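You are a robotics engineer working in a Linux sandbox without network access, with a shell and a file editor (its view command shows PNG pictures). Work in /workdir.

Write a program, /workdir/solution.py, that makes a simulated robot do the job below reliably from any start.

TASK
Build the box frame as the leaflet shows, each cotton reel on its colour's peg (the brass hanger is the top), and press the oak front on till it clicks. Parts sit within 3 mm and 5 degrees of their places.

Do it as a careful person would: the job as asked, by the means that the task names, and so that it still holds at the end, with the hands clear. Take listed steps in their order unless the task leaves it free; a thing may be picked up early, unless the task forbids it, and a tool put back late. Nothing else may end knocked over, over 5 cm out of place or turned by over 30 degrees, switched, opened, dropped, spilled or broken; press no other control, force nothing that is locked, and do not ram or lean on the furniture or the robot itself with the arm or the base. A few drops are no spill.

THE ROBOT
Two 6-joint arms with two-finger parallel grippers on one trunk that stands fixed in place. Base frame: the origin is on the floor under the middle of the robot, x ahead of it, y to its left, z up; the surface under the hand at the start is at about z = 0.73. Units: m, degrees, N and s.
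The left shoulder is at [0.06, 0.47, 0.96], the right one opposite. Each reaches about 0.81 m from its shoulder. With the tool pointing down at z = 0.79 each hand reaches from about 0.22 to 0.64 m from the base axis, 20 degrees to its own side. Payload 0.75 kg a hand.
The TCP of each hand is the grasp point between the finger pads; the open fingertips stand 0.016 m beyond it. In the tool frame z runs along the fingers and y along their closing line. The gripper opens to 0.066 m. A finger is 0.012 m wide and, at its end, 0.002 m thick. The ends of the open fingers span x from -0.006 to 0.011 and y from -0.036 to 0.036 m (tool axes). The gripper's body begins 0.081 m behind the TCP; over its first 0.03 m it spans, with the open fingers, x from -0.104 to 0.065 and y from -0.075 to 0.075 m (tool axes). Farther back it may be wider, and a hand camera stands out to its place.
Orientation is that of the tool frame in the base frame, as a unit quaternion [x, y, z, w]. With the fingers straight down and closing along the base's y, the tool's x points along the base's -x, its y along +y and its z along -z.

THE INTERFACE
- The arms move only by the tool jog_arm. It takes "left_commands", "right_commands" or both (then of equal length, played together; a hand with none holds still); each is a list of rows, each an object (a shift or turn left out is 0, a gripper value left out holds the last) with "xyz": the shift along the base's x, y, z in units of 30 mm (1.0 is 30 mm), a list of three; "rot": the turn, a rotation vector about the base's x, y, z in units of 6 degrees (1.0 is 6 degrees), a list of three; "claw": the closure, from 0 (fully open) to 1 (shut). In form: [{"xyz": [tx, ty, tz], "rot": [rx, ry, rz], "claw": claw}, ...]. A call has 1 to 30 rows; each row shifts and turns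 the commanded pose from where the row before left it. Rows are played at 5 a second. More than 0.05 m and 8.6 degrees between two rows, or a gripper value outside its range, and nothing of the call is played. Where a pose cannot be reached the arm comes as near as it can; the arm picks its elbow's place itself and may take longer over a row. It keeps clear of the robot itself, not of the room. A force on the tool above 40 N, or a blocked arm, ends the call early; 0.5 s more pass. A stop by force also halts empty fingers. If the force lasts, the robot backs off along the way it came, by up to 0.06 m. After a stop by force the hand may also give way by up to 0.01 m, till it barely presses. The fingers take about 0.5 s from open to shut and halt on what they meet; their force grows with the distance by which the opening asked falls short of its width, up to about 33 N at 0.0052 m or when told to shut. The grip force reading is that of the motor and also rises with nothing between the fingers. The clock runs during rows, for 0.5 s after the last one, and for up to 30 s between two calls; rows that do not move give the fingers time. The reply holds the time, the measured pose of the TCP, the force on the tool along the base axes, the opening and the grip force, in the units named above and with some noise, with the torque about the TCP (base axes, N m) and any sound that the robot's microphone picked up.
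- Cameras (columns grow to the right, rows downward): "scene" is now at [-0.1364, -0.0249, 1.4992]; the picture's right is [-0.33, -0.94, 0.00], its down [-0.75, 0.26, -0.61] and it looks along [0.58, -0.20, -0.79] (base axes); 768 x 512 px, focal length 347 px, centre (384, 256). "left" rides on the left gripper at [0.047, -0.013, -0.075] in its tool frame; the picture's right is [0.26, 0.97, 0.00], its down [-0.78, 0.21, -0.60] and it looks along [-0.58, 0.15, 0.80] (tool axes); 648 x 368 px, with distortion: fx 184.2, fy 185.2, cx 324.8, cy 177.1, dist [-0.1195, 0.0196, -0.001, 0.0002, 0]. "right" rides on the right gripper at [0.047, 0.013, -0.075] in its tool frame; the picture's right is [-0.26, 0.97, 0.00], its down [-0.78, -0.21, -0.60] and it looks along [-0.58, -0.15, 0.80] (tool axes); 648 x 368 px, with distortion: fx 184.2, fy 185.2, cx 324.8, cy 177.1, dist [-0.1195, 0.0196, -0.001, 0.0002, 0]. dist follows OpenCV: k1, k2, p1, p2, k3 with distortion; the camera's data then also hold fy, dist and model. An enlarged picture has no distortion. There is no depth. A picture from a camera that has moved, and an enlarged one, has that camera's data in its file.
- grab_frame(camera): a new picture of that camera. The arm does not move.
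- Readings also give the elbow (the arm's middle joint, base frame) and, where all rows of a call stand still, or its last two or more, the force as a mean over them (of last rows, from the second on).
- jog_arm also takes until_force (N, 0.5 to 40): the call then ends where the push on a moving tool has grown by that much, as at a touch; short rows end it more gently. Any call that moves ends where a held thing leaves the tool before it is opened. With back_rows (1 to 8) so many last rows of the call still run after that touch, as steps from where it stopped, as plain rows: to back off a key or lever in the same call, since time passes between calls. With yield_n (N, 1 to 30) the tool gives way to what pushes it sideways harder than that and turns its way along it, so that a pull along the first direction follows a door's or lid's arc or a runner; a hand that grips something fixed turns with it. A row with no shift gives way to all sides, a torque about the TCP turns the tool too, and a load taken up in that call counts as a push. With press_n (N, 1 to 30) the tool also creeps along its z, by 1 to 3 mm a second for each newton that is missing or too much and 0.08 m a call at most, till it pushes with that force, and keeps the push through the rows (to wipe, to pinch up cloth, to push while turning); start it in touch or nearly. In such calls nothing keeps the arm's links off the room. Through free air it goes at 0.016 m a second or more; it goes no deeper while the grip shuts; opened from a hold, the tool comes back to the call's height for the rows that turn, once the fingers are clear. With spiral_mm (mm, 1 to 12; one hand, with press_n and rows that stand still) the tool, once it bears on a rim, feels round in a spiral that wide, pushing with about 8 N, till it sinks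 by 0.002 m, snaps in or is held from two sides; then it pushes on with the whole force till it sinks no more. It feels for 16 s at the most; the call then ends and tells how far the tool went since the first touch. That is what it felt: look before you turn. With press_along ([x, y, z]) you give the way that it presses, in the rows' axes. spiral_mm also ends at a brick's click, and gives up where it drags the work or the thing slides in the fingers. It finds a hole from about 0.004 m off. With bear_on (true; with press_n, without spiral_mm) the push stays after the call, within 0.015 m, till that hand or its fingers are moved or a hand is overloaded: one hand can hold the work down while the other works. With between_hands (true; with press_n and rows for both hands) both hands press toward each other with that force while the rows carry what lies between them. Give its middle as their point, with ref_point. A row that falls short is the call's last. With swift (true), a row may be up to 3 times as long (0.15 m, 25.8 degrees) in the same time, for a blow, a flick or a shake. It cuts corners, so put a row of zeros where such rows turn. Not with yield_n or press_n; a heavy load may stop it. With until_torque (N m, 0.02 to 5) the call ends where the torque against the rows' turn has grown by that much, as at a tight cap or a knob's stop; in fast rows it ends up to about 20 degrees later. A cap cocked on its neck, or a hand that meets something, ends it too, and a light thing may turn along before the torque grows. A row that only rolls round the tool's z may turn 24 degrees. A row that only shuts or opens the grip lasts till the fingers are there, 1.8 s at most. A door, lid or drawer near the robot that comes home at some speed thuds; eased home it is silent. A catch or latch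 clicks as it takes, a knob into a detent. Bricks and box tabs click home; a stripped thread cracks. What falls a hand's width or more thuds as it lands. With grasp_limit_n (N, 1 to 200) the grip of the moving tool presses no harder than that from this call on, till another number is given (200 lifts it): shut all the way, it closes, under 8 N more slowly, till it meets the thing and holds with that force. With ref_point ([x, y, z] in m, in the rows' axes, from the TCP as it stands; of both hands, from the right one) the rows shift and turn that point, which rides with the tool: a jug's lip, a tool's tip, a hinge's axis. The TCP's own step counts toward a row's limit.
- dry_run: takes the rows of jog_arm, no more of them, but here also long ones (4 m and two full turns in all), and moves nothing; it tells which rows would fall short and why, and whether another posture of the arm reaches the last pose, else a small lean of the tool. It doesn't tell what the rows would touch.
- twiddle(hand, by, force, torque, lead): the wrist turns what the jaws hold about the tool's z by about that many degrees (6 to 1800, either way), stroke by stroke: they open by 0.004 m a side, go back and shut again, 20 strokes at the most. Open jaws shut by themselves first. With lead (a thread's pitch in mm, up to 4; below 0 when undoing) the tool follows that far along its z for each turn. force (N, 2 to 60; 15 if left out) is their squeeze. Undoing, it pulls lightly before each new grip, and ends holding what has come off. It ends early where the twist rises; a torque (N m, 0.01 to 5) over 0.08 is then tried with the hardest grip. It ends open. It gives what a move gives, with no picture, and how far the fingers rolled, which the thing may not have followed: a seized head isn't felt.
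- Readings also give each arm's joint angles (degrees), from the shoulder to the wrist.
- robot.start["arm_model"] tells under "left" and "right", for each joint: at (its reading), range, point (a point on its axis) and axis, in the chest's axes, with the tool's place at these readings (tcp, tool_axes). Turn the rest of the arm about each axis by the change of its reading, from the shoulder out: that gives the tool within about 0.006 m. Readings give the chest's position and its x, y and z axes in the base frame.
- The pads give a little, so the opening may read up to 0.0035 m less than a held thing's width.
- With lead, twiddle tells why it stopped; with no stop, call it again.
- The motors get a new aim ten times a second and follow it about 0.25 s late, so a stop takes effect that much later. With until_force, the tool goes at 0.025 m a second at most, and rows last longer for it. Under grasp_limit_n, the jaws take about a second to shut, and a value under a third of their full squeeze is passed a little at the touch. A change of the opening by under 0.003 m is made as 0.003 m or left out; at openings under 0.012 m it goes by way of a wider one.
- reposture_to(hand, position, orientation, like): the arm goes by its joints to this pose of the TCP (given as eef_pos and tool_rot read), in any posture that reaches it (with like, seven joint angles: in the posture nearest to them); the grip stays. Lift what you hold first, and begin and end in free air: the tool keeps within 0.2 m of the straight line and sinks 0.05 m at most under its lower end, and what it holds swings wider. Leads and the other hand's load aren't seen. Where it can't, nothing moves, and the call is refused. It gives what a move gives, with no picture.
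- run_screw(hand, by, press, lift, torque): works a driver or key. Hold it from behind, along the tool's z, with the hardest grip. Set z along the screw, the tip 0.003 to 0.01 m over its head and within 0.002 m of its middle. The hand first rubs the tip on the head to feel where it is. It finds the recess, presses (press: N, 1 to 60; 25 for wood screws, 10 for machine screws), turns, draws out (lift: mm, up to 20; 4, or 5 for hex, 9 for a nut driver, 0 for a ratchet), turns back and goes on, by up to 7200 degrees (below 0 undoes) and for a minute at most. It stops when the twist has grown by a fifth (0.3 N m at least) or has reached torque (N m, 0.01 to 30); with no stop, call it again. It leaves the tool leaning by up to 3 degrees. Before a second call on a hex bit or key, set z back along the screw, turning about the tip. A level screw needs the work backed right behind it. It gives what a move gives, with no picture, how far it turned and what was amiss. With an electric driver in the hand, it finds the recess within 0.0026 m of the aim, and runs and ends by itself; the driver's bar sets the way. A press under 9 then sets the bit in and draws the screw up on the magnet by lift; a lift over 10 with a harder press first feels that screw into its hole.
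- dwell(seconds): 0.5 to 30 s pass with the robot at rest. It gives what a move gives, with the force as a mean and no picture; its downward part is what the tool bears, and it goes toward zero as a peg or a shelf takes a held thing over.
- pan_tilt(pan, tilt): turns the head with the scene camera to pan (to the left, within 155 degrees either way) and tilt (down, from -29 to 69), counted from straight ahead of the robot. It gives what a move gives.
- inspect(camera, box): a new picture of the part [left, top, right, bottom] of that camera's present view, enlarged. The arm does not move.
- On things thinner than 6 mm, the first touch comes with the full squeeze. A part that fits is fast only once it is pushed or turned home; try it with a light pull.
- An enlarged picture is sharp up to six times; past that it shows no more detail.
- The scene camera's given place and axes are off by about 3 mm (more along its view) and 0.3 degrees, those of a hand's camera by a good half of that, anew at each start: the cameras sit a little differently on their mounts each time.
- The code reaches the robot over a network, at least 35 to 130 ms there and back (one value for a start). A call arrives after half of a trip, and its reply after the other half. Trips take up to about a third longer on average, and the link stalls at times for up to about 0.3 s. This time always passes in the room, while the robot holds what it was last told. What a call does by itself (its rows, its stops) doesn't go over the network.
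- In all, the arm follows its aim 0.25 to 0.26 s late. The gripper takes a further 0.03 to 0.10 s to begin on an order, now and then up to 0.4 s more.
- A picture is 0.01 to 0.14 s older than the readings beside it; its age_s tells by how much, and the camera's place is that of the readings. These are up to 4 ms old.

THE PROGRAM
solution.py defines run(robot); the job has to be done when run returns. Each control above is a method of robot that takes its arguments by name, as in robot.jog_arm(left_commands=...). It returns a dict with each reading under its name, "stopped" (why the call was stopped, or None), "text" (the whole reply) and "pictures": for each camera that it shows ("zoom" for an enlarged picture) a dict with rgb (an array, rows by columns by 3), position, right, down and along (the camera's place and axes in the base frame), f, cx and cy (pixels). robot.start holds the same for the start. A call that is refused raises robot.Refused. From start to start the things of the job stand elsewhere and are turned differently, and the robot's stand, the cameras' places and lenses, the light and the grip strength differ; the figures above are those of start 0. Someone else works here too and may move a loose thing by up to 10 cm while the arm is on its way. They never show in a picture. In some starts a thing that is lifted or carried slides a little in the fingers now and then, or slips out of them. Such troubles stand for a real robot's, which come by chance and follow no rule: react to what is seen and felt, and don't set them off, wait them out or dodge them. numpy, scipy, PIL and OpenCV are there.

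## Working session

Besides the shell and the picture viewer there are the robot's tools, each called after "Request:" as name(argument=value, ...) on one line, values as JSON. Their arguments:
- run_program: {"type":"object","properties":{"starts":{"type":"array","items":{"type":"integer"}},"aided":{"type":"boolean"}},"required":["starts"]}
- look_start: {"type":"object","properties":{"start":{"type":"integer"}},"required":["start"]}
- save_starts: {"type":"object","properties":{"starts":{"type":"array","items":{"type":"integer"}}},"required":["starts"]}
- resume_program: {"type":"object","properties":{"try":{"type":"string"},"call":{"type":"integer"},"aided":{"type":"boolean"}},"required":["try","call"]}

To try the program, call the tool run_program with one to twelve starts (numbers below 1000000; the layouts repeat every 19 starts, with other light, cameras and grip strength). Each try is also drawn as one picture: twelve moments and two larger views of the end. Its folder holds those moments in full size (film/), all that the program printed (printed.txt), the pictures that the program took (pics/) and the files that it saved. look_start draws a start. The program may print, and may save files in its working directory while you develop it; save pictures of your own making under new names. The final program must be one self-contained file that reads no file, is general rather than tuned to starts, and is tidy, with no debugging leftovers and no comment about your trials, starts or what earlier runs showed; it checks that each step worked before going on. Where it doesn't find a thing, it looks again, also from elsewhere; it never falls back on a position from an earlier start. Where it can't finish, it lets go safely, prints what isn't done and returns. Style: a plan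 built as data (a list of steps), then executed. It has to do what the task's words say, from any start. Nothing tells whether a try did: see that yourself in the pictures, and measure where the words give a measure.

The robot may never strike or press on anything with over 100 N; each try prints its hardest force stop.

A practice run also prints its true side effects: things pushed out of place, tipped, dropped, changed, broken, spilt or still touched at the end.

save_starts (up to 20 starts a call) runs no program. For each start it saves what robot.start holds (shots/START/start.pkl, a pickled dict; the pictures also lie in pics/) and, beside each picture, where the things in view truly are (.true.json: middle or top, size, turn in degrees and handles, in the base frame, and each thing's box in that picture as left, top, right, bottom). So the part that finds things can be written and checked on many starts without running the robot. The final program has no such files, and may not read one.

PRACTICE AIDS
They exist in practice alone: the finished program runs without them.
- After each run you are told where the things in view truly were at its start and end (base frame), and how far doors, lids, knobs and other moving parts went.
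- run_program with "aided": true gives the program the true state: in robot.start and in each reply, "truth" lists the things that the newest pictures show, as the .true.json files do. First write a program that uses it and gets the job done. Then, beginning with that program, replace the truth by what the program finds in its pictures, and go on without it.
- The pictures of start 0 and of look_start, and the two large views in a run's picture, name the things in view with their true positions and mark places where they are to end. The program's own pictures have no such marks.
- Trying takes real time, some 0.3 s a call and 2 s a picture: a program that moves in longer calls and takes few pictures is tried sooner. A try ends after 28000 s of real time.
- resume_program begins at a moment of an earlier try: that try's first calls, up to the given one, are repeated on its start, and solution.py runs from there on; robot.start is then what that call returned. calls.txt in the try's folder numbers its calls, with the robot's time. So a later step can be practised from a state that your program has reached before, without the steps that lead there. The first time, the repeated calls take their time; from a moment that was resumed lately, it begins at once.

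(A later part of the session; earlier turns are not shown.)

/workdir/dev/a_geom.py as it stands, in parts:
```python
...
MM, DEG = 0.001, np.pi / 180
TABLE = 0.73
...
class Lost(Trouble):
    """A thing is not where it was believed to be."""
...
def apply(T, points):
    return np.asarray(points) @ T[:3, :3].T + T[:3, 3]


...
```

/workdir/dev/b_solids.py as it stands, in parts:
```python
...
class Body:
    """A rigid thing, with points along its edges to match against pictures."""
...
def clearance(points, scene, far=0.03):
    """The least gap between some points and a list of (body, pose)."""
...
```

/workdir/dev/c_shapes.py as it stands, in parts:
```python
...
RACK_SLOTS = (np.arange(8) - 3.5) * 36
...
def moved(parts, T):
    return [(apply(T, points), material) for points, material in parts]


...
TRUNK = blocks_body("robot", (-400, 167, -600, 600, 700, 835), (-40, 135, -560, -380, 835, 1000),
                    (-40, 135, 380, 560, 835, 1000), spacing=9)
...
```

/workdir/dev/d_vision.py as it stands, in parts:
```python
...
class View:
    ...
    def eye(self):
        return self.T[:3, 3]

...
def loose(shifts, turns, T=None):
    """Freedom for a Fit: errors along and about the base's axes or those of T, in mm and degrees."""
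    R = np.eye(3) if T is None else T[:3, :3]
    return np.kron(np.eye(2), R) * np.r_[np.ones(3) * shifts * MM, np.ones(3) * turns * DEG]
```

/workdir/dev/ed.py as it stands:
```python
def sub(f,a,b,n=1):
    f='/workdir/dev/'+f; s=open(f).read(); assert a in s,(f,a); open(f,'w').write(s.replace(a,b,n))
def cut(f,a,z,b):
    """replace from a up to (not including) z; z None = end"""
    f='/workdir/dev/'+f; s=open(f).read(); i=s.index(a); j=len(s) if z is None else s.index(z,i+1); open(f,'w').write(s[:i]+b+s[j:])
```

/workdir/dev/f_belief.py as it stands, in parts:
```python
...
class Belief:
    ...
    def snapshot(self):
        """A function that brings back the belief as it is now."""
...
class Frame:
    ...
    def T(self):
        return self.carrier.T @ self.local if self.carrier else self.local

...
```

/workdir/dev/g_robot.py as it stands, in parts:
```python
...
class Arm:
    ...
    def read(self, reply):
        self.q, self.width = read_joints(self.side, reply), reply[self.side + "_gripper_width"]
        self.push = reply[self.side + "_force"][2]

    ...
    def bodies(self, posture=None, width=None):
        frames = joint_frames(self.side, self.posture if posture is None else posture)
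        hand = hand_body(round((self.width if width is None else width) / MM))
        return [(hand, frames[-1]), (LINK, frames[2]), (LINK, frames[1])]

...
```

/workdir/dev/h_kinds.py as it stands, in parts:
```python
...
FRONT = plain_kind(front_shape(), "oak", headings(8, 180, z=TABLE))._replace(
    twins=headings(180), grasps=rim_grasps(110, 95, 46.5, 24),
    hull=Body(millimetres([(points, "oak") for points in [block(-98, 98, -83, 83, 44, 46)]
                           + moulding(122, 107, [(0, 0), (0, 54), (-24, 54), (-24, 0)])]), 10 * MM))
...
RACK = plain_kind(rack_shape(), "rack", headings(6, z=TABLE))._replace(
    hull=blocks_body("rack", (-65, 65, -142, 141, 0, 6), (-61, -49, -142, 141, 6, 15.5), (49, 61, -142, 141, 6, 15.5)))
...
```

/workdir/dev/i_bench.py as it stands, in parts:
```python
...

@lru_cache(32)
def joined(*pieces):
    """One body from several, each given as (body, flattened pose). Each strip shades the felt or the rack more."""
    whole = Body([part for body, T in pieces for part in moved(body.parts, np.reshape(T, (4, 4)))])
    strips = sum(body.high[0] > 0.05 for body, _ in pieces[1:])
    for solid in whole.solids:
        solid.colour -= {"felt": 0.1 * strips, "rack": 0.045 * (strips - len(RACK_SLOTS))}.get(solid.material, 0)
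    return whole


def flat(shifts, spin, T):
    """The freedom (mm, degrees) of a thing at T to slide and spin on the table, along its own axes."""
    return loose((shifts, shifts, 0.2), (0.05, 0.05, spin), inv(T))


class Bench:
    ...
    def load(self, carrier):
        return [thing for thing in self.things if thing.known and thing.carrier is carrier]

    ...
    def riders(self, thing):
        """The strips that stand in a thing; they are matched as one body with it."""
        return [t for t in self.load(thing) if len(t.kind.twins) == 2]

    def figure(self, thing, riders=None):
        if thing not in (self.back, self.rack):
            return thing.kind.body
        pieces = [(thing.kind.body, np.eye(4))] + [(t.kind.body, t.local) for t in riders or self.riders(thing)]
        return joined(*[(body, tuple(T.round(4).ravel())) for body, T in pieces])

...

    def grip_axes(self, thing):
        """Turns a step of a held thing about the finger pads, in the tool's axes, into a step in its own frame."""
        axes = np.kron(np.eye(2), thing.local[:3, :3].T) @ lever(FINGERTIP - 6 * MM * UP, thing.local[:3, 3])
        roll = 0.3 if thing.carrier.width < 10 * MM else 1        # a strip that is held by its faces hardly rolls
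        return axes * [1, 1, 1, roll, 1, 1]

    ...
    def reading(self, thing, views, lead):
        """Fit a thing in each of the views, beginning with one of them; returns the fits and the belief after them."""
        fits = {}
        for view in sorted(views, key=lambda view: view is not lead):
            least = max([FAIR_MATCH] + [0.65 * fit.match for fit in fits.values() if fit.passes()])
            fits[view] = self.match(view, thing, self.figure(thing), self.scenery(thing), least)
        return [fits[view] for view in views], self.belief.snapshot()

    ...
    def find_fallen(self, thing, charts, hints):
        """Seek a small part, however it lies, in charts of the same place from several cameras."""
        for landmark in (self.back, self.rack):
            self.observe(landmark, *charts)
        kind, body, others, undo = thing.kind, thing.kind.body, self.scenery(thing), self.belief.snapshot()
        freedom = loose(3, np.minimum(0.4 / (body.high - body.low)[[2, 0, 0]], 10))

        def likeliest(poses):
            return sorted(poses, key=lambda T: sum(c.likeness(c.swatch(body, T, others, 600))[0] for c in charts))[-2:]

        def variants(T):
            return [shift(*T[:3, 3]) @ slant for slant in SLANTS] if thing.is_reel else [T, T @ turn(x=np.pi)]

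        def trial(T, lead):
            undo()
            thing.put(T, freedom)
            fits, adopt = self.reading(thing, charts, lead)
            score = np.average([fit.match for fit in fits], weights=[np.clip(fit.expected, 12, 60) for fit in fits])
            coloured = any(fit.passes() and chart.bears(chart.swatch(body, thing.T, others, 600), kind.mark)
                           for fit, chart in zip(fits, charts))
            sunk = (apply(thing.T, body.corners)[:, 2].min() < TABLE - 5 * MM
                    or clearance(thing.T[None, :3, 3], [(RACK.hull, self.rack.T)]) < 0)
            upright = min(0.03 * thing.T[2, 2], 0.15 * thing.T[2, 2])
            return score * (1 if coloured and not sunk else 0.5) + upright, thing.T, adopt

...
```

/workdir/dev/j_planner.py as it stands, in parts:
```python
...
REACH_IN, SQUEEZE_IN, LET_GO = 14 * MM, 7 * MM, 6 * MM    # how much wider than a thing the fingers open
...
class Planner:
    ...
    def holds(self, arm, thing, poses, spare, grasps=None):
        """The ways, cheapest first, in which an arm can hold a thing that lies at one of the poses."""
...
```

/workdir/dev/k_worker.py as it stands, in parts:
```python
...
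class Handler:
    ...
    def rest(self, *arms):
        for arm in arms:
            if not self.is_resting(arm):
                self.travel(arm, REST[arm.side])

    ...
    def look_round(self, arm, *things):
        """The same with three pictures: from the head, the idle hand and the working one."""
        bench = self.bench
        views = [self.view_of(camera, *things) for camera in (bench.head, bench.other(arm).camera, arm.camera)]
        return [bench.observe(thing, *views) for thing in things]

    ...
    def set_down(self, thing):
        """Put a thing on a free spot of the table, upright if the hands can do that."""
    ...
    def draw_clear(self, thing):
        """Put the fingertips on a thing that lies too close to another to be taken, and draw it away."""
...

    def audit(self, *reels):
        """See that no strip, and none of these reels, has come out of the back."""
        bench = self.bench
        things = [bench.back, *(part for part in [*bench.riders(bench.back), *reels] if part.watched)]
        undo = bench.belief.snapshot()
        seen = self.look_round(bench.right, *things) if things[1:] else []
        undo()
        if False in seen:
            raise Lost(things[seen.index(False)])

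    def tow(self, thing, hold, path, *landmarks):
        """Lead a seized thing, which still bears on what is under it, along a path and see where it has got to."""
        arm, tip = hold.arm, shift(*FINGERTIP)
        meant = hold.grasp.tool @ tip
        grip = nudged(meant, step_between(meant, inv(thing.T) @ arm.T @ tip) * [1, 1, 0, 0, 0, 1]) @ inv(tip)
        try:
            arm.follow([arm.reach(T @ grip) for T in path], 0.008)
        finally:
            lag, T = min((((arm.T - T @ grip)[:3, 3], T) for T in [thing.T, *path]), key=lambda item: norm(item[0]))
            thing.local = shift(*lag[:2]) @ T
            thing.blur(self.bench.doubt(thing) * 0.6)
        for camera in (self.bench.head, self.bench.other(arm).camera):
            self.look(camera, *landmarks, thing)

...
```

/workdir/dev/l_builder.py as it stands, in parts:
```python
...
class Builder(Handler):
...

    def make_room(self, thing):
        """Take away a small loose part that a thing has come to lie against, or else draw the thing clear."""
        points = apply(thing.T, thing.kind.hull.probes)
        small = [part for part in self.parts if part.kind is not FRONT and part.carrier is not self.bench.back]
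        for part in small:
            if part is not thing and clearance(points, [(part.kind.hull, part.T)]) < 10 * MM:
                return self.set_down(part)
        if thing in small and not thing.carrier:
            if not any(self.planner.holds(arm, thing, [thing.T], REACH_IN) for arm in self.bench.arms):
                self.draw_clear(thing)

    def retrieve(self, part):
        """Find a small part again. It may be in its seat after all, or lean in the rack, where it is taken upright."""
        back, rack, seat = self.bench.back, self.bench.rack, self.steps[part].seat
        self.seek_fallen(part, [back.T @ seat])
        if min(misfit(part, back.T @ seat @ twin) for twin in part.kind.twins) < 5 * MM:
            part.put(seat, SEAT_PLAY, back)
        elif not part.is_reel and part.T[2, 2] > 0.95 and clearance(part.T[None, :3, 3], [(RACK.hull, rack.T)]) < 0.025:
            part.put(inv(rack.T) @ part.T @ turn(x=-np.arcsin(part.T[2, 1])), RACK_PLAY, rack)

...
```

View /tmp/a.png

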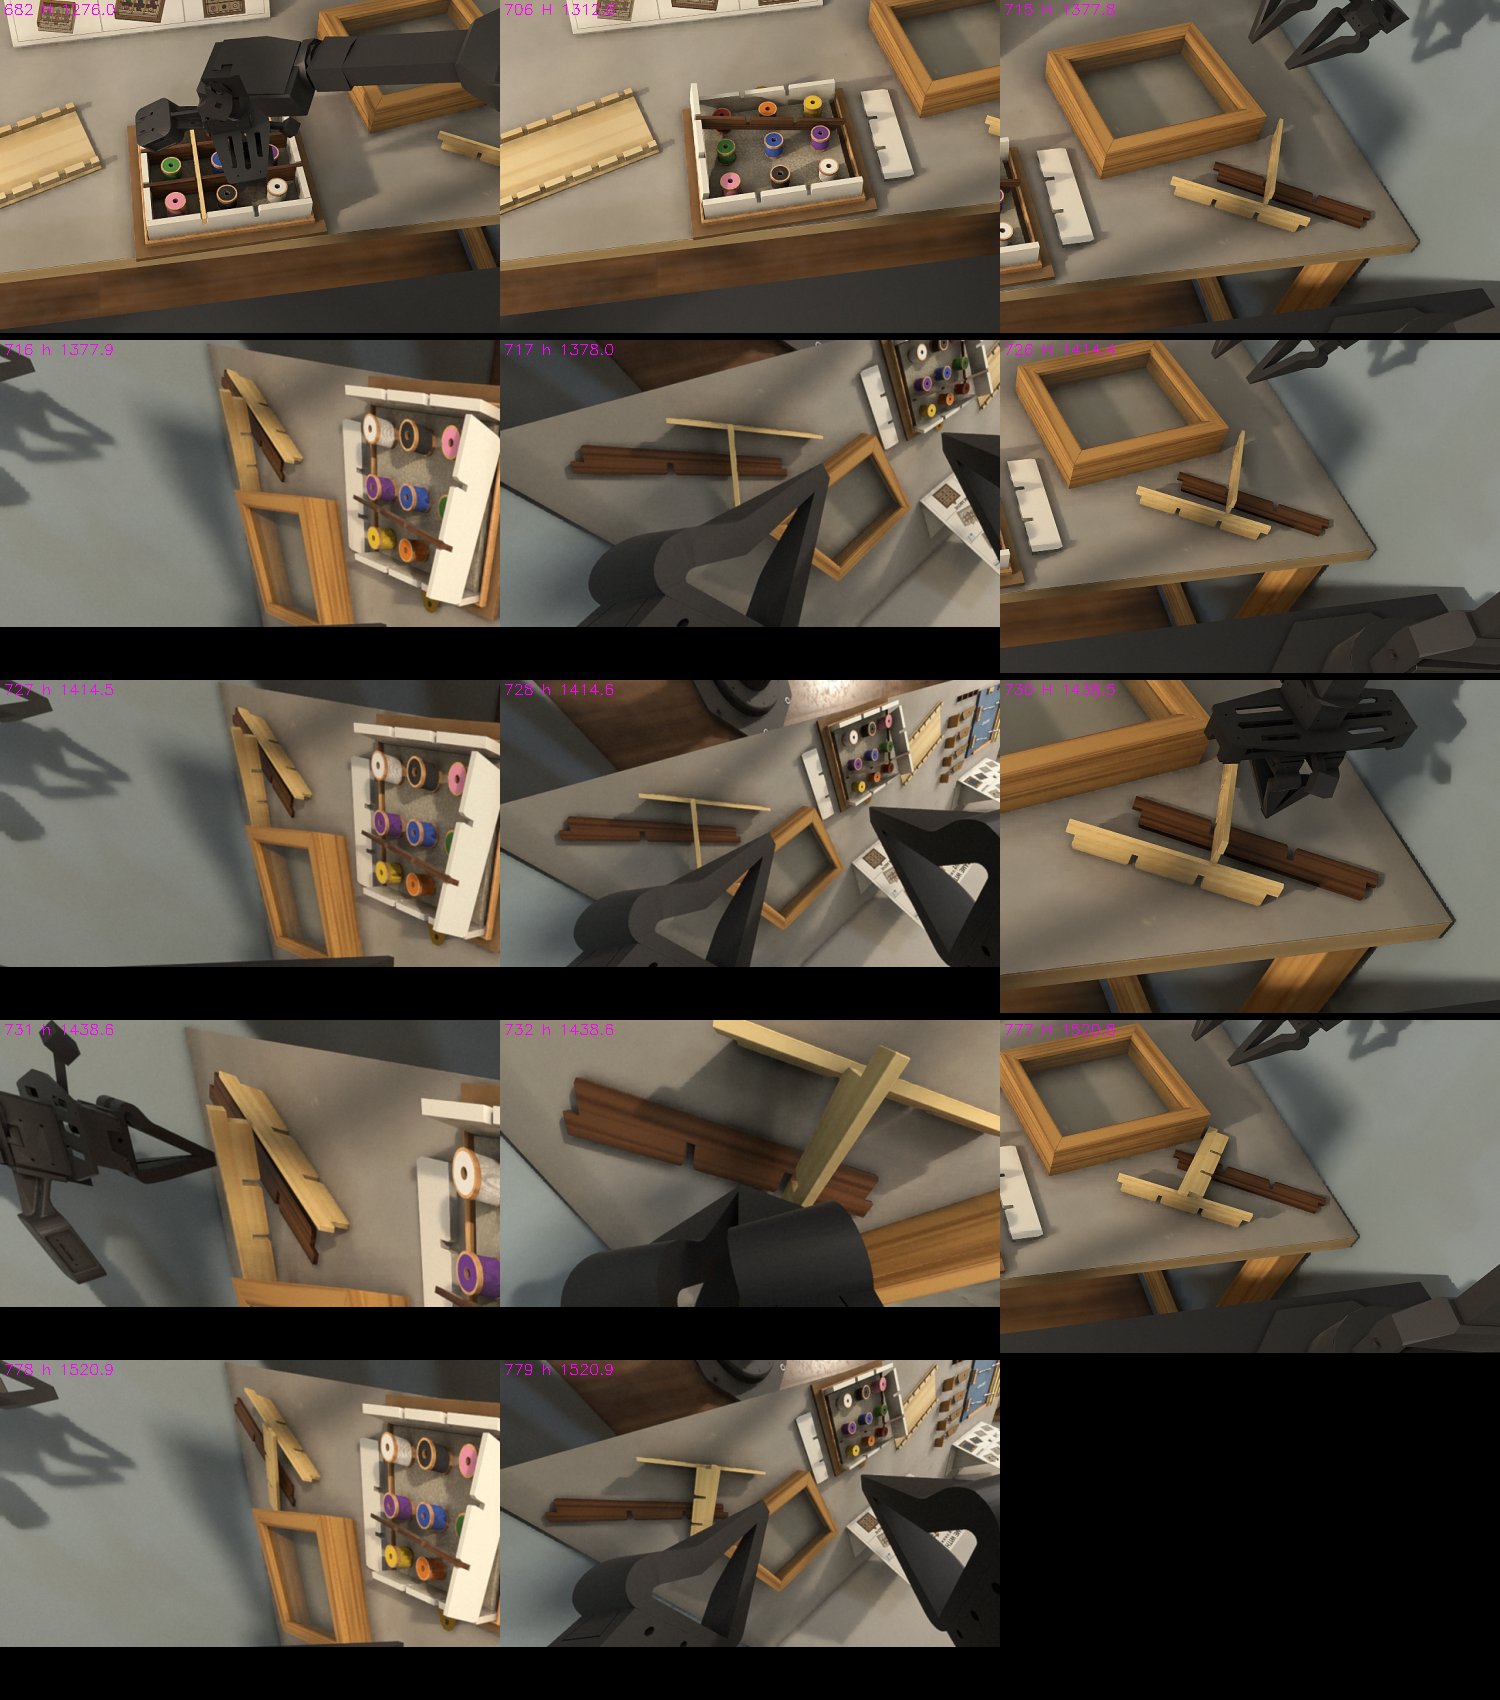

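```bash
cd /workdir; cp -r dev /tmp/dev_bak9; grep -n "figure(\|joined(\|scenery(" dev/[a-w]_*.py; cat dev/ed.py; cat dev/tools.py | sed -n 40,102p; cat dev/j_planner.py
```

```text
dev/i_bench.py:17:def joined(*pieces):
dev/i_bench.py:71:    def figure(self, thing, riders=None):
dev/i_bench.py:75:        return joined(*[(body, tuple(T.round(4).ravel())) for body, T in pieces])
dev/i_bench.py:77:    def scenery(self, *but):
dev/i_bench.py:82:        things = [(self.figure(t) if t in whole else t.kind.body, t.T) for t in things if t not in skipped]
dev/i_bench.py:116:            fits[view] = self.match(view, thing, self.figure(thing), self.scenery(thing), least)
dev/i_bench.py:142:        others = [(Body(hand.parts[2:], 9), arm.T)] + [item for item in self.scenery() if item[0] is not hand]
dev/i_bench.py:168:        body, others = self.figure(thing, self.load(thing)), self.scenery(thing, *self.load(thing))
dev/i_bench.py:194:        kind, body, others, undo = thing.kind, thing.kind.body, self.scenery(thing), self.belief.snapshot()
def sub(f,a,b,n=1):
    f='/workdir/dev/'+f; s=open(f).read(); assert a in s,(f,a); open(f,'w').write(s.replace(a,b,n))
def cut(f,a,z,b):
    """replace from a up to (not including) z; z None = end"""
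    f='/workdir/dev/'+f; s=open(f).read(); i=s.index(a); j=len(s) if z is None else s.index(z,i+1); open(f,'w').write(s[:i]+b+s[j:])
        fs=sorted((f for f in glob.glob(s.d+'/pics/*.png') if '/000_' not in f[-16:]),key=lambda f:int(os.path.basename(f).split('_')[0])); s.files=dict(zip([k+1 for k,c in enumerate(s.calls) if c[2]["pictures"]][::-1],fs[::-1]))
    def reply(s,n):
        r=dict(s.calls[n-1][2]); r['pictures']={k:dict(p,rgb=np.array(Image.open(s.files[n]).convert('RGB'))) for k,p in r['pictures'].items()}; return r
    def __getattr__(s,name):
        def f(**kw):
            if s.k>=s.stop or s.calls[s.k][0]!=name: raise End(f'call {s.k+1} {name}')
            s.k+=1; return s.reply(s.k)
        return f
def replay(d,stop=None,src=None):
    """Run a solution on recorded replies; returns its globals and the locals of the frames where it ended."""
    R=Replay(d,stop); G={'__name__':'sol'}; f=src or R.d+'/solution.py'; exec(compile(open(f).read(),f,'exec'),G); os.makedirs('/tmp/rp',exist_ok=True); os.chdir('/tmp/rp'); L={}
    try: G['run'](R)
    except End as e:
        print('END',e); tb=e.__traceback__
        while tb: L[tb.tb_frame.f_code.co_name]=dict(tb.tb_frame.f_locals); tb=tb.tb_next
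    os.chdir('/workdir'); return G,L
if os.path.exists('/tmp/a.png'): os.remove('/tmp/a.png')
def track(run,side):
    """per jog call of one arm: n, t, rows, aim, q, torque, width"""
    R=Replay(run); q=read_joints(side,R.start); A=forward(side,q-np.array([0,.5,.5,0,0,0])*(q[1]+q[2]+q[4]-np.pi)); out=[]
    for n,(name,kw,r) in enumerate(R.calls,1):
        if side+'_eef_pos' not in r: continue
        rows=kw.get(side+'_commands',[])
        for row in rows: A=nudged(A,np.r_[np.array(row.get('xyz',[0,0,0]))*.03,np.array(row.get('rot',[0,0,0]))*6*DEG])
        q=read_joints(side,r)
        if r['stopped']: A=forward(side,q)
        if rows or name=='dwell': out.append((n,r['t'],len(rows),inverse(side,A,q),q,jacobian(side,q).T@np.r_[r[side+'_force'],np.cross(-HAND*forward(side,q)[:3,2],r[side+'_force'])],r[side+'_gripper_width'],A,r))
    return out
def surveys(): return sorted(glob.glob('/workdir/runs/020_*'))+['/workdir/runs/019_start5']
def survey_charts(d):
    R=Replay(os.path.basename(d)); n=[k+1 for k,c in enumerate(R.calls) if c[0]=='inspect'][:3]
    return [Chart(R.reply(k)['pictures']['zoom'],None,[.47,-.48+j*CHART_WIDTH,TABLE]) for j,k in enumerate(n)], int(d.split('start')[1])%19
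def pics_of(run):
    R=Replay(run); return R
def state(run,n):
    global REC
    R=Replay(run); REC=Rec(R); return load_state(REC,f'/workdir/runs/{run}/state/{n}.pkl'),R
def residuals(fit,body,least=6):
    e=fit.edges; off,st=Edges(e.view,body,fit.T,fit.others,6).nearest(5) if 0 else e.nearest(3.5); key=body.ends[e.ids]; out=[]
    for k in np.unique(key,axis=0):
        m=(key==k).all(1)
        if m.sum()<least: continue
        ok=m&(st>0); a,b=body.corners[k]*1e3; sl=e.slopes[m,:3].mean(0)@fit.T[:3,:3]*1e-3
        out.append(f"{a} {b} n{m.sum()} found{ok.sum()/m.sum():.1f} off {np.median(off[ok]) if ok.any() else 0:.2f}px  px/mm {sl}")
    return out
def is_grip(c): 
    rows=[v for k,v in c[1].items() if k.endswith('_commands')]
    return c[0]=='jog_arm' and 'claw' in rows[0][0] and len(rows[0])==3 and all(np.abs(r['xyz']).max()<1e-9 for r in rows[0])
class Loose(Replay):
    def __getattr__(s,name):
        def f(**kw):
            sync=lambda c:c[0]!='jog_arm' or is_grip(c)
            k=s.k
            while k<s.stop and not sync(s.calls[k]): k+=1
            if not sync((name,kw)):
                s.k=k; r=s.calls[max(j for j in range(k) if 'left_eef_pos' in s.calls[j][2])][2]; return dict(r,pictures={})
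            if k>=s.stop or s.calls[k][0]!=name or s.calls[k][1].get('camera')!=kw.get('camera'): raise End(f'call {k+1} {name} {kw.get("camera")}')
            s.k=k+1; return s.reply(s.k)
        return f
def rerun(d,first=0,stop=None,src='/workdir/solution.py'):
    R=Loose(d,stop); G={'__name__':'sol'}; exec(compile(open(src).read(),src,'exec'),G); out='/tmp/rp/'+d; os.makedirs(out,exist_ok=True); os.chdir(out)
    G['log']=lambda *a:G['LOG'].append(f'[{R.k}] '+' '.join(str(x) for x in a)); G['dump_state']=lambda *a:0; G['DRAW']=False
    return R,G


# ---------------------------------------------------------------- choosing grasps and routes

Hold = namedtuple("Hold", "cost arm grasp choice")        # choice: the index of the pose that the thing has then
REACH_IN, SQUEEZE_IN, LET_GO = 14 * MM, 7 * MM, 6 * MM    # how much wider than a thing the fingers open
MEETING_POINTS = [(0.36, 0.0, 0.93), (0.33, -0.09, 0.95), (0.33, 0.09, 0.95), (0.43, 0.0, 0.95)]


def strain(q):
    """What it costs to work in a posture: a stretched arm or a straight or twisted wrist is unsteady."""
    q = q / DEG
    return (max(0, 55 - q[2]) / 13) ** 2 + (max(0, 40 - q[4], q[4] - 108) / 15) ** 2 + (q[3] / 70) ** 2 \
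        + (max(0, abs(q[5]) - 140) / 15) ** 2 + (max(0, q[1] - 62) / 4) ** 2


class Planner:
    def __init__(self, bench):
        self.bench, self.rng = bench, np.random.default_rng(0)

    def clutter(self, *but):
        """All that stands on the table."""
        things = [t for t in self.bench.things if t.known and t not in but and t.carrier not in self.bench.arms]
        return [(t.kind.hull, t.T) for t in things]

    def obstacles(self, *but):
        return self.clutter(*but) + [(TABLE_TOP, np.eye(4)), (TRUNK, np.eye(4))]

    def outfit(self, arm, posture=None):
        """The hand, the forearm and what the hand holds."""
        bodies = arm.bodies(posture)[:2]
        return bodies + [(t.kind.hull, bodies[0][1] @ t.local) for t in self.bench.load(arm)]

    def room(self, arm, posture, scene):
        return min(clearance(apply(T, body.probes), scene) for body, T in self.outfit(arm, posture))

    def route(self, arm, goal):
        """Postures that lead to the goal, well clear of everything."""
        other, start, rng = self.bench.other(arm), arm.posture, np.random.default_rng(0)
        scene = self.obstacles() + self.outfit(other) + other.bodies()[2:]
        ends = [(q, self.room(arm, q, scene)) for q in (start, goal)]

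        def needed(q, margin):
            return min(margin, *(gap - 2 * MM + 0.03 * norm(q - end) for end, gap in ends))

        def is_clear(path, margin):
            samples = [a + (b - a) * share for a, b in zip(path, path[1:])
                       for share in np.linspace(1, 0, 2 + int(norm(b - a) / (3 * DEG)))[:-1]]
            return all(self.room(arm, q, scene) > needed(q, margin) for q in rng.permutation(samples))

        def raised(q, height):
            slopes = jacobian(arm.side, q) * np.repeat([1, 0.15], 3)[:, None]
            return q + np.linalg.solve(slopes.T @ slopes + 1e-4 * np.eye(6), slopes[2] * height)

        for attempt in range(400):
            height = (0, 0.03, 0.06, 0.1, 0.15)[attempt % 5]
            a, b = raised(start, height), raised(goal, height)
            swerve = rng.normal(size=6) * [1, 0.6, 1, 0.3, 0.6, 0.3] * min(attempt // 5 * 2, 25) * DEG
            shares = np.sort(rng.random((2, 6)), 0) if attempt >= 5 else ()
            path = [start, a, *(a + (b - a) * share + swerve for share in shares), b, goal]
            if all(arm.suits(q, 0) for q in path[1:-1]) or attempt == 0:
                if is_clear(path, 0.025 if attempt < 200 else 0.012):
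                    return path[1:] if attempt else [goal]
        raise Trouble(f"no free way for the {arm.side} arm")

    def stance(self, arm, tool, width, scene):
        """What it costs to have the tool at a pose; infinite where it can't be."""
        posture = arm.posture_for(tool)
        if posture is None or arm.posture_for(shift(z=0.05) @ tool) is None:
            return np.inf
        probes = hand_body(round(width / MM)).probes
        near = probes[:, 2] > -34 * MM
        body = clearance(apply(tool, probes[~near]), scene)
        tips = clearance(apply(tool, probes[near]), scene) if body > 7 * MM else 0
        if tips < 0.5 * MM:
            return np.inf
        return strain(posture) + (max(0, 6 - tips / MM) / 3) ** 2 + (max(0, 25 - body / MM) / 9) ** 2

    def holds(self, arm, thing, poses, spare, grasps=None):
        """The ways, cheapest first, in which an arm can hold a thing that lies at one of the poses."""
        scene, costs, found = self.obstacles(thing), {}, []
        for g in grasps or thing.kind.grasps:
            tools, options = np.reshape(poses, (-1, 4, 4)) @ g.tool, [(np.inf, 0)]
            for choice in np.flatnonzero(tools[:, 2, 2] < -0.5):
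                key = (tools[choice].round(3) + 0.0).tobytes()
                if key not in costs:
                    costs[key] = self.stance(arm, tools[choice], g.width + spare, scene)
                options.append((costs[key], choice))
            cost, choice = min(options)
            if cost < np.inf:
                found.append(Hold(cost, arm, g, choice))
        return sorted(found, key=lambda hold: hold.cost + hold.grasp.cost)

    def spots(self, thing, rest):
        """Some poses, new ones each time, in which a thing that rests this way has room around it on the table."""
        scene, free = self.clutter(thing), []
        for y, heading in itertools.product(np.arange(-0.55, 0.36, 0.04), headings(30)):
            edge = self.bench.brink - apply(heading @ rest, thing.kind.hull.corners)[:, 0].min()
            row = [shift(edge + x, y) @ heading @ rest for x in (0.09, 0.05, 0.13, 0.01)]
            rooms = [clearance(apply(T, thing.kind.hull.probes), scene, 0.06) for T in row]
            if max(rooms) > 0.025:
                free.append(row[np.argmax(rooms)])
        count = 50 if rest[2, 2] > 0.5 else 12
        return [T @ twin for T in self.rng.permutation(free)[:count] for twin in thing.kind.twins]

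    def escort(self, arm, thing, poses, grasps):
        """The cheapest hold with which an arm can take a thing and go along with it through all the poses."""
        scenes = [self.obstacles(thing)] + [self.obstacles(thing, *self.bench.load(thing))] * len(poses)
        best = Hold(np.inf, arm, None, 0)
        for g in sorted(grasps, key=lambda g: g.cost):
            cost = g.cost
            for T, scene in zip([thing.T, *poses[::-1]], scenes):
                if cost < best.cost:
                    cost = max(cost, g.cost + self.stance(arm, T @ g.tool, g.width + REACH_IN, scene))
            best = Hold(cost, arm, g, 0) if cost < best.cost else best
        return best

    def haul(self, thing, goals, grasps):
        """A hold, and a free path along which it slides a thing over the table to one of the goals."""
        scene, rng, ways = self.clutter(thing, *self.bench.load(thing)), np.random.default_rng(0), []

        def gap(T):
            return clearance(apply(T, thing.kind.hull.probes) + 3 * MM * UP, scene)

        margin = min(np.clip(max(map(gap, goals)) - MM, 3 * MM, 12 * MM), gap(thing.T) - MM)
        goals = [goal for goal in goals if gap(goal) > margin]
        for attempt, goal in itertools.product(range(600), goals):
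            step = step_between(thing.T, goal)
            swerve = rng.normal(size=6) * [1, 1, 0, 0, 0, 0] * min(attempt, 50) * MM
            stops = [nudged(thing.T, step * share + swerve) for share in np.sort(rng.random((2, 6)), 0) if attempt]
            path = between(thing.T, *stops, goal)
            if all(gap(T) > margin for T in rng.permutation(path)):
                holds = [self.escort(arm, thing, path, grasps) for arm in self.bench.arms]
                ways += [(hold.cost + len(path) / 5, hold, path) for hold in holds if hold.grasp]
            if ways and attempt > 10 * min(way[1].cost for way in ways) and goal is goals[-1] or len(ways) > 20:
                break
        if not ways:
            raise Awkward(f"there is no room to slide the {thing.name}")
        return min(ways, key=lambda way: way[0])[1:]

    def meeting(self, thing, give, take):
        """The cheapest (cost, pose of the thing) for passing it from one hold to another."""
        scene, options = self.obstacles(thing), []
        roll = turn(x=-np.arctan2(give.grasp.tool[1, 2], -give.grasp.tool[2, 2]) / 2)
        for point, heading, pitch in itertools.product(MEETING_POINTS, headings(20), (0, -20, 20)):
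            T = shift(*point) @ heading @ turn(y=pitch * DEG) @ roll
            postures = [hold.arm.posture_for(T @ hold.grasp.tool @ shift(z=z))
                        for z in (0, -0.05) for hold in (give, take)]
            if all(q is not None for q in postures):
                options.append((sum(map(strain, postures)) / 2 + abs(pitch) / 50, T, postures))
        for cost, T, postures in sorted(options, key=lambda option: option[0])[:8]:
            giver = self.outfit(give.arm, postures[0])[:2]
            if (min(self.room(hold.arm, q, scene) for hold, q in zip((give, take), postures)) > 0.025
                    and clearance(apply(T, thing.kind.hull.probes), scene) > 0.025
                    and self.room(take.arm, postures[1], giver[1:]) > 0.025):
                return cost, T
        return np.inf, None

    def pairs(self, gives, takes):
        """Pairs of holds, cheapest first, in which the two hands keep apart."""
        lattice = itertools.product((-6, -3, 0, 3, 6), (-3, 0, 3), range(-4, 5))
        ways = unit(np.array([way for way in lattice if any(way)]))

        def reaches(holds, ways):
            corners = hand_body(30).corners
            corners = np.vstack([corners, corners - 0.04 * UP])
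            return np.float32([(apply(hold.grasp.tool, corners) @ ways.T).max(0) for hold in holds])

        taken = reaches(takes, -ways)
        gaps = np.array([-(given + taken).min(1) for given in reaches(gives, ways)]) / MM
        costs = np.add.outer([h.cost + 0.7 * h.grasp.cost for h in gives], [h.cost + h.grasp.cost for h in takes])
        costs = np.where(gaps > 12, costs + (np.maximum(0, 30 - gaps) / 12) ** 2, np.inf)
        order = zip(*np.unravel_index(np.argsort(costs, axis=None)[:3000], costs.shape))
        return [(costs[i, j], gives[i], takes[j]) for i, j in order if costs[i, j] < np.inf]

    def transfer(self, thing, seats):
        """The cheapest way to bring a thing to one of the seats: (first hold, meeting pose or None, last hold)."""
        arms, picks, places = self.bench.arms, {}, {}
        for arm in arms:
            if thing.carrier is arm:
                picks[arm] = [Hold(0, arm, Grasp(inv(thing.local), arm.width, 0), 0)]
                places[arm] = self.holds(arm, thing, seats, LET_GO, [picks[arm][0].grasp])
            else:
                picks[arm] = [] if thing.carrier in arms else (self.holds(arm, thing, [thing.T], REACH_IN)
                                                               or self.holds(arm, thing, [thing.T], SQUEEZE_IN))
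                places[arm] = self.holds(arm, thing, seats, LET_GO)
        if not any(picks.values()):
            raise Crowded(thing)
        ways = [(np.inf, None)]
        for arm in arms:
            ends = {id(hold.grasp): hold for hold in places[arm]}
            ways += [(pick.cost + pick.grasp.cost + ends[id(pick.grasp)].cost, pick, None, ends[id(pick.grasp)])
                     for pick in picks[arm] if id(pick.grasp) in ends]
        for giver, taker in (arms, arms[::-1]):
            pairs = self.pairs(picks[giver], places[taker]) if picks[giver] and places[taker] else []
            for cost, give, take in pairs[:8] + pairs[8:400:20] + pairs[400::200]:
                if cost + 3 < min(way[0] for way in ways):
                    more, T = self.meeting(thing, give, take)
                    ways.append((cost + 2.5 + more, give, T, take))
        cost, *way = min(ways, key=lambda way: way[0])
        if cost == np.inf:
            raise Awkward(f"no grasp brings the {thing.name} to its place")
        return way
```

```bash
cd /workdir; cat > /tmp/e1.py <<'E'
exec(open('/workdir/dev/ed.py').read())
cut('i_bench.py','@lru_cache(32)','def flat(','''@lru_cache(32)
def joined(strips, *pieces):
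    """One body from several, each given as (body, flattened pose). Each strip shades the felt or the rack more."""
    whole = Body([part for body, T in pieces for part in moved(body.parts, np.reshape(T, (4, 4)))])
    for solid in whole.solids:
        solid.colour -= {"felt": 0.1 * strips, "rack": 0.045 * (strips - len(RACK_SLOTS))}.get(solid.material, 0)
    return whole


''')
cut('i_bench.py','    def figure(self','    def grip_axes','''    def figure(self, thing, *load):
        """The body of a thing, joined with some of the things that it carries."""
        if thing not in (self.back, self.rack):
            return thing.kind.body
        pieces = [(thing.kind.body, np.eye(4))] + [(t.kind.body, t.local) for t in load]
        return joined(len(self.riders(thing)), *[(body, tuple(T.round(4).ravel())) for body, T in pieces])

    def scenery(self, *but):
        """All that may hide a thing or show behind it."""
        things = [(self.figure(t), t.T) for t in self.things if t.known and t not in but]
        return things + self.left.bodies() + self.right.bodies() + [(TRUNK, np.eye(4))]

''')
sub('i_bench.py','''        fits = {}
        for view in sorted''','''        fits, whole = {}, [thing, *self.riders(thing)]
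        for view in sorted''')
sub('i_bench.py','self.figure(thing), self.scenery(thing), least)','self.figure(*whole), self.scenery(*whole), least)')
sub('i_bench.py','self.figure(thing, self.load(thing)), self.scenery','self.figure(thing, *self.load(thing)), self.scenery')
sub('i_bench.py','''        freedom = loose(3, np.minimum(0.4 / (body.high - body.low)[[2, 0, 0]], 10))
''','''        freedom = loose(3, np.minimum(0.4 / (body.high - body.low)[[2, 0, 0]], 10))
        alike = [(t.kind.hull, t.T) for t in self.things if t.known and (t is self.rack or t.kind is kind)]
''')
sub('i_bench.py','''            sunk = (apply(thing.T, body.corners)[:, 2].min() < TABLE - 5 * MM
                    or clearance(thing.T[None, :3, 3], [(RACK.hull, self.rack.T)]) < 0)
''','''            sunk = (apply(thing.T, body.corners)[:, 2].min() < TABLE - 5 * MM
                    or clearance(thing.T[None, :3, 3], alike) < 0)
''')
cut('k_worker.py','    def audit(self','    def tow(','''    def audit(self, *reels):
        """See that no strip, and none of these reels, has come out of the back; in doubt, with the hands away."""
        bench = self.bench
        parts = [part for part in [*bench.riders(bench.back), *reels] if part.watched]
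        suspects = [bench.back, *parts] if parts else []
        for away in ([], bench.arms):
            if suspects:
                self.rest(*away)
                things, undo = [bench.back, *(part for part in parts if part in suspects)], bench.belief.snapshot()
                suspects = [t for t, seen in zip(things, self.look_round(bench.right, *things)) if seen is False]
                undo()
        if suspects:
            raise Lost(suspects[0])

''')
sub('l_builder.py','for twin in part.kind.twins) < 5 * MM:','for twin in part.kind.twins) < 8 * MM:')
cut('l_builder.py','    def make_room','    def retrieve','''    def make_room(self, thing):
        """Take away a small loose part that a thing has come to lie against, or else draw the thing clear."""
        points = apply(thing.T, thing.kind.hull.probes)
        small = [part for part in self.parts
                 if part.kind is not FRONT and part.carrier is not self.bench.back and not self.is_pinned(part)]
        for part in small:
            if part is not thing and clearance(points, [(part.kind.hull, part.T)]) < 10 * MM:
                return self.set_down(part)
        if thing in small and not thing.carrier:
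            if not any(self.planner.holds(arm, thing, [thing.T], REACH_IN) for arm in self.bench.arms):
                self.draw_clear(thing)

''')
E
grep -n "def clearance" -A16 dev/b_solids.py; cat dev/h_kinds.py; cat dev/m_plan.py; cat dev/f_belief.py | sed -n 1,86p
```

```text
62:def clearance(points, scene, far=0.03):
63-    """The least gap between some points and a list of (body, pose)."""
64-    low, high, least = points.min(0), points.max(0), far
65-    for body, T in scene:
66-        middle, half = apply(T, (body.low + body.high) / 2), np.abs(T[:3, :3]) @ (body.high - body.low) / 2 + far
67-        if (middle - half < high).all() and (middle + half > low).all():
68-            least = min(least, body.gap((points - T[:3, 3]) @ T[:3, :3], far))
69-    return least
70-
71-
72-def meets_box(origin, slope, low, high):
73-    a, b = (low - origin) * slope, (high - origin) * slope
74-    return np.maximum(np.minimum(a, b).max(1), 0) <= np.maximum(a, b).min(1)
75-
76-
77-def cast(eye, rays, scene):
78-    """Follow rays into a list of (body, pose) on the table: distance, expected log colour, index (-1: table)."""


# ---------------------------------------------------------------- kinds of things, and ways to hold them

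Grasp = namedtuple("Grasp", "tool width cost")       # tool: the tool's pose in the thing's frame

# mark: the material that it is known by; rests: the ways that it stands on the table; twins: turns that leave it
# the same; makeshifts: other ways to set it down; pattern: what to seek, if that is not the body
Kind = namedtuple("Kind", "body hull mark rests twins grasps makeshifts pattern", defaults=([np.eye(4)], [], [], None))
FINGERTIP = np.array([2.9, 0, 16]) * MM


def grasp(point, heading, lean, width, cost, beyond=0):
    """From above, with the fingertips at a point or so far beyond it (mm), leaning about the closing line (degrees)."""
    tool = pose(np.array(point) * MM, (0, 0, heading * DEG)) @ turn(y=np.pi - lean * DEG)
    return Grasp(tool @ shift(*beyond * MM * UP - FINGERTIP), width * MM, cost + (lean / 35) ** 2)


def rolled(grasps, *angles):
    return [g._replace(tool=turn(x=angle * DEG) @ g.tool) for angle in angles for g in grasps]


def headings(step, stop=360, start=0, z=0.0):
    return [pose((0, 0, z), (0, 0, angle * DEG)) for angle in range(start, stop, step)]


def tipped(height, angle):
    """The pose of a thing's centre at this height (mm) over the table."""
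    return pose((0, 0, TABLE + height * MM), (angle * DEG, 0, 0))


def outline(body):
    return Body([(block(*np.column_stack([body.low, body.high]).ravel()), "table")], 10 * MM)


def reel_kind(colour):
    """A reel is held by its sides, a lying one also by its ends. Set down on its edge, it rights itself."""
    sides = [grasp((0, 0, 2), heading, lean, 25, 0, 5) for heading in range(0, 360, 15) for lean in range(-88, 89, 8)]
    ends = rolled([grasp((x, 0, 0), 0, 0, 28, 3 + abs(x) / 3, 3) for x in (-7, 0, 7)], 90, -90)
    ends = [g._replace(tool=heading @ g.tool) for g in ends for heading in headings(15)]
    hull = Body(millimetres([(lathe([(13, -14), (13, 14)], count=10), colour)]), 15 * MM)
    twins = [heading @ turn(x=flip) for flip in (0, np.pi) for heading in headings(15)]
    return Kind(Body(reel_shape(colour)), hull, colour, [tipped(14, 0)], twins, rolled(sides, 0, 180) + ends,
                [tipped(18, 25), tipped(13, 90)])


def strip_kind(shape):
    """A standing strip is held by its faces, a lying one by its edges."""
    body = Body(shape)
    end, half, top = body.high / MM
    ways = [(x, heading, lean) for x in np.arange(-6, 7) * 15 if abs(x) < end - 11 and abs(x) != 30
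            for heading in (0, 180) for lean in range(-50, 51, 10)]
    faces = [grasp((x, 0, top - depth), heading, lean, 2 * half, (x / 55) ** 2 + (18 - depth) / 8)
             for x, heading, lean in ways for depth in (12, 18)]
    edges = [grasp((x, 0, abs(lean) / 11 - half + z), heading, lean, 2 * top, (x / 45) ** 2 + z / 2)
             for x, heading, lean in ways if abs(x) < end - 18 and abs(lean) < 45 for z in (1, -3)]
    return Kind(body, outline(body), shape[0][1], headings(5, 180, z=TABLE + top * MM), headings(180),
                rolled(faces, 0, 180) + rolled(edges, 90, -90), [tipped(half, 90)])


def plain_kind(shape, mark, rests):
    body = Body(shape)
    return Kind(body, outline(body), mark, rests)


def rim_grasps(half_x, half_y, z, width):
    """Across the middle of each side of a frame."""
    return [grasp((x * half_x, y * half_y, z), heading + 90 * x, lean, width, 2 * (lean / 20) ** 2)
            for x, y in ((0, -1), (0, 1), (-1, 0), (1, 0)) for heading in (0, 180) for lean in range(-40, 41, 10)]


SLANTS = [heading @ turn(x=tilt * DEG) for tilt, step in ((0, 360), (45, 60), (70, 45), (90, 40))
          for heading in headings(step)]
LONG_LINING, SHORT_LINING = strip_kind(lining_shape(103, 32.5)), strip_kind(lining_shape(79.5, 27.5))
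LONG_DIVIDER, SHORT_DIVIDER = strip_kind(long_divider_shape()), strip_kind(short_divider_shape())
STRIPS = (LONG_LINING, SHORT_LINING, LONG_DIVIDER, SHORT_DIVIDER)
FRONT = plain_kind(front_shape(), "oak", headings(8, 180, z=TABLE))._replace(
    twins=headings(180), grasps=rim_grasps(110, 95, 46.5, 24),
    hull=Body(millimetres([(points, "oak") for points in [block(-98, 98, -83, 83, 44, 46)]
                           + moulding(122, 107, [(0, 0), (0, 54), (-24, 54), (-24, 0)])]), 10 * MM))
BACK = plain_kind(back_shape(), "brass", headings(8, z=TABLE))._replace(
    hull=blocks_body("board", (-122, 122, -107, 107, 0, 10), (-108, 108, -93, 93, 10, 20), (-20, 20, 107, 136, 0, 4),
                     *[(x - 3, x + 3, y - 3, y + 3, 20, 38) for x, y in PEGS]))
RACK = plain_kind(rack_shape(), "rack", headings(6, z=TABLE))._replace(
    hull=blocks_body("rack", (-65, 65, -142, 141, 0, 6), (-61, -49, -142, 141, 6, 15.5), (49, 61, -142, 141, 6, 15.5)))
EASEL = [(x, y, z) for x, z in ((0, 0), (150, 260), (190, 0)) for y in (-210, 210)]
LEAFLET = Kind(Body(leaflet_shape()[:1], 8 * MM), Body(millimetres([(EASEL, "paper")]), 9), "paper",
               headings(5, 46, -45, TABLE), pattern=Body(leaflet_shape(), 9))


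# ---------------------------------------------------------------- the plan, as the leaflet has it

Step = namedtuple("Step", "action name kind seat entry", defaults=(None, None, None))


def seat_at(x, y, z, heading=0):
    """A place in the back's frame (mm, degrees)."""
    return pose(np.array([x, y, z]) * MM, (0, 0, heading * DEG))


PLAN = [
    Step(Builder.survey, "table"),
    Step(Builder.gauge, "arms"),
    *[Step(Builder.fit, f"{colour} reel", reel_kind(colour), seat_at(x, y, 34), 18 * MM)
      for colour, (x, y) in zip(REEL_COLOURS, PEGS)],
    Step(Builder.pull_in, "back"),
    Step(Builder.fit, "top lining", LONG_LINING, seat_at(0, 84, 31), 10 * MM),
    Step(Builder.fit, "bottom lining", LONG_LINING, seat_at(0, -84, 31), 10 * MM),
    Step(Builder.fit, "left lining", SHORT_LINING, seat_at(-99, 0, 31, 90), 42 * MM),
    Step(Builder.fit, "right lining", SHORT_LINING, seat_at(99, 0, 31, 90), 42 * MM),
    Step(Builder.fit, "upper long divider", LONG_DIVIDER, seat_at(0, 27.5, 36), 32 * MM),
    Step(Builder.fit, "lower long divider", LONG_DIVIDER, seat_at(0, -27.5, 36), 32 * MM),
    Step(Builder.fit, "left short divider", SHORT_DIVIDER, seat_at(-32.5, 0, 36, 90), 32 * MM),
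    Step(Builder.fit, "right short divider", SHORT_DIVIDER, seat_at(32.5, 0, 36, 90), 32 * MM),
    Step(Builder.line_up, "oak front", FRONT),
    Step(Builder.draw_on, "oak front"),
    Step(Builder.press, "oak front"),
    Step(Builder.check, "oak front", seat=seat_at(0, 0, 10)),
]


def run(robot):
    builder = Builder(robot, PLAN)
    for done, step in enumerate(PLAN):
        try:
            builder.carry_out(step)
        except builder.troubles as trouble:
            builder.give_up()
            undone = [f"{step.action.__name__.replace('_', ' ')} the {step.name}" for step in PLAN[done:]]
            print(f"Stopped: {trouble}. Not done: {', '.join(undone)}.")
            return
    print("The box frame is built, and its front has clicked home.")


# ---------------------------------------------------------------- what is believed about poses, and how surely

class Belief:
    """One Kalman filter over the errors of all poses and joint readings."""

    def __init__(self):
        self.spread, self.members = np.zeros((0, 0)), []

    def enrol(self, member, freedom):
        first = len(self.spread)
        self.spread = block_diag(self.spread, freedom @ freedom.T)
        self.members.append(member)
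        return slice(first, len(self.spread))

    def snapshot(self):
        """A function that brings back the belief as it is now."""
        spread, states = self.spread.copy(), [dict(vars(member)) for member in self.members]

        def restore():
            self.spread = spread.copy()
            for member, state in zip(self.members, states):
                vars(member).update(state)
        return restore

    def learn(self, slopes, step, before, after):
        """Take in that slopes @ errors was found to be step, its spread narrowing from before to after."""
        gain = np.linalg.solve(before, slopes @ self.spread).T
        self.spread -= gain @ (before - after) @ gain.T
        self.spread = (self.spread + self.spread.T) / 2
        for member in self.members:
            member.correct(gain[member.slot] @ step)

    def recast(self, slot, rows, freedom):
        """The errors in a slot become rows @ errors, plus fresh ones."""
        self.spread[slot] = rows @ self.spread
        self.spread[:, slot] = self.spread @ rows.T
        self.spread[slot, slot] += freedom @ freedom.T

    def fade(self, slot, keep, freedom):
        """The errors in a slot shrink to these shares, and fresh ones are added."""
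        self.recast(slot, np.eye(len(self.spread))[slot] * np.reshape(keep, (-1, 1)), freedom)


def lever(origin, point):
    """Turns a step about origin into the same motion as a step about point."""
    M = np.eye(6)
    M[:3, 3:] = np.cross(np.eye(3), point - origin).T
    return M


class Frame:
    """An uncertain pose, in the room or on a carrier; its errors are counted along its own axes."""

    def __init__(self, belief, local, freedom, carrier=None):
        self.belief, self.local, self.carrier = belief, local, carrier
        self.slot = belief.enrol(self, freedom)

    @property
    def T(self):
        return self.carrier.T @ self.local if self.carrier else self.local

    def slopes(self, point):
        """How each error in the belief moves this frame, as a step about a point."""
        T = self.T
        slopes = self.carrier.slopes(point) if self.carrier else np.zeros((6, len(self.belief.spread)))
        slopes[:, self.slot] = lever(T[:3, 3], point) @ np.kron(np.eye(2), T[:3, :3])
        return slopes

    def correct(self, step):
        self.local = self.local @ pose(step[:3], step[3:])

    def blur(self, freedom):
        self.belief.fade(self.slot, 1, freedom)

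    def put(self, local, freedom, carrier=None):
        self.local, self.carrier = local, carrier
        self.belief.fade(self.slot, 0, freedom)

    def pass_to(self, carrier):
        """It stays where it is, and from now on moves with another carrier."""
        T = self.T
        rows = self.slopes(T[:3, 3]) - (carrier.slopes(T[:3, 3]) if carrier else 0)
        self.belief.recast(self.slot, np.kron(np.eye(2), T[:3, :3].T) @ rows, loose(0, 0))
        self.local, self.carrier = (inv(carrier.T) @ T if carrier else T), carrier
```

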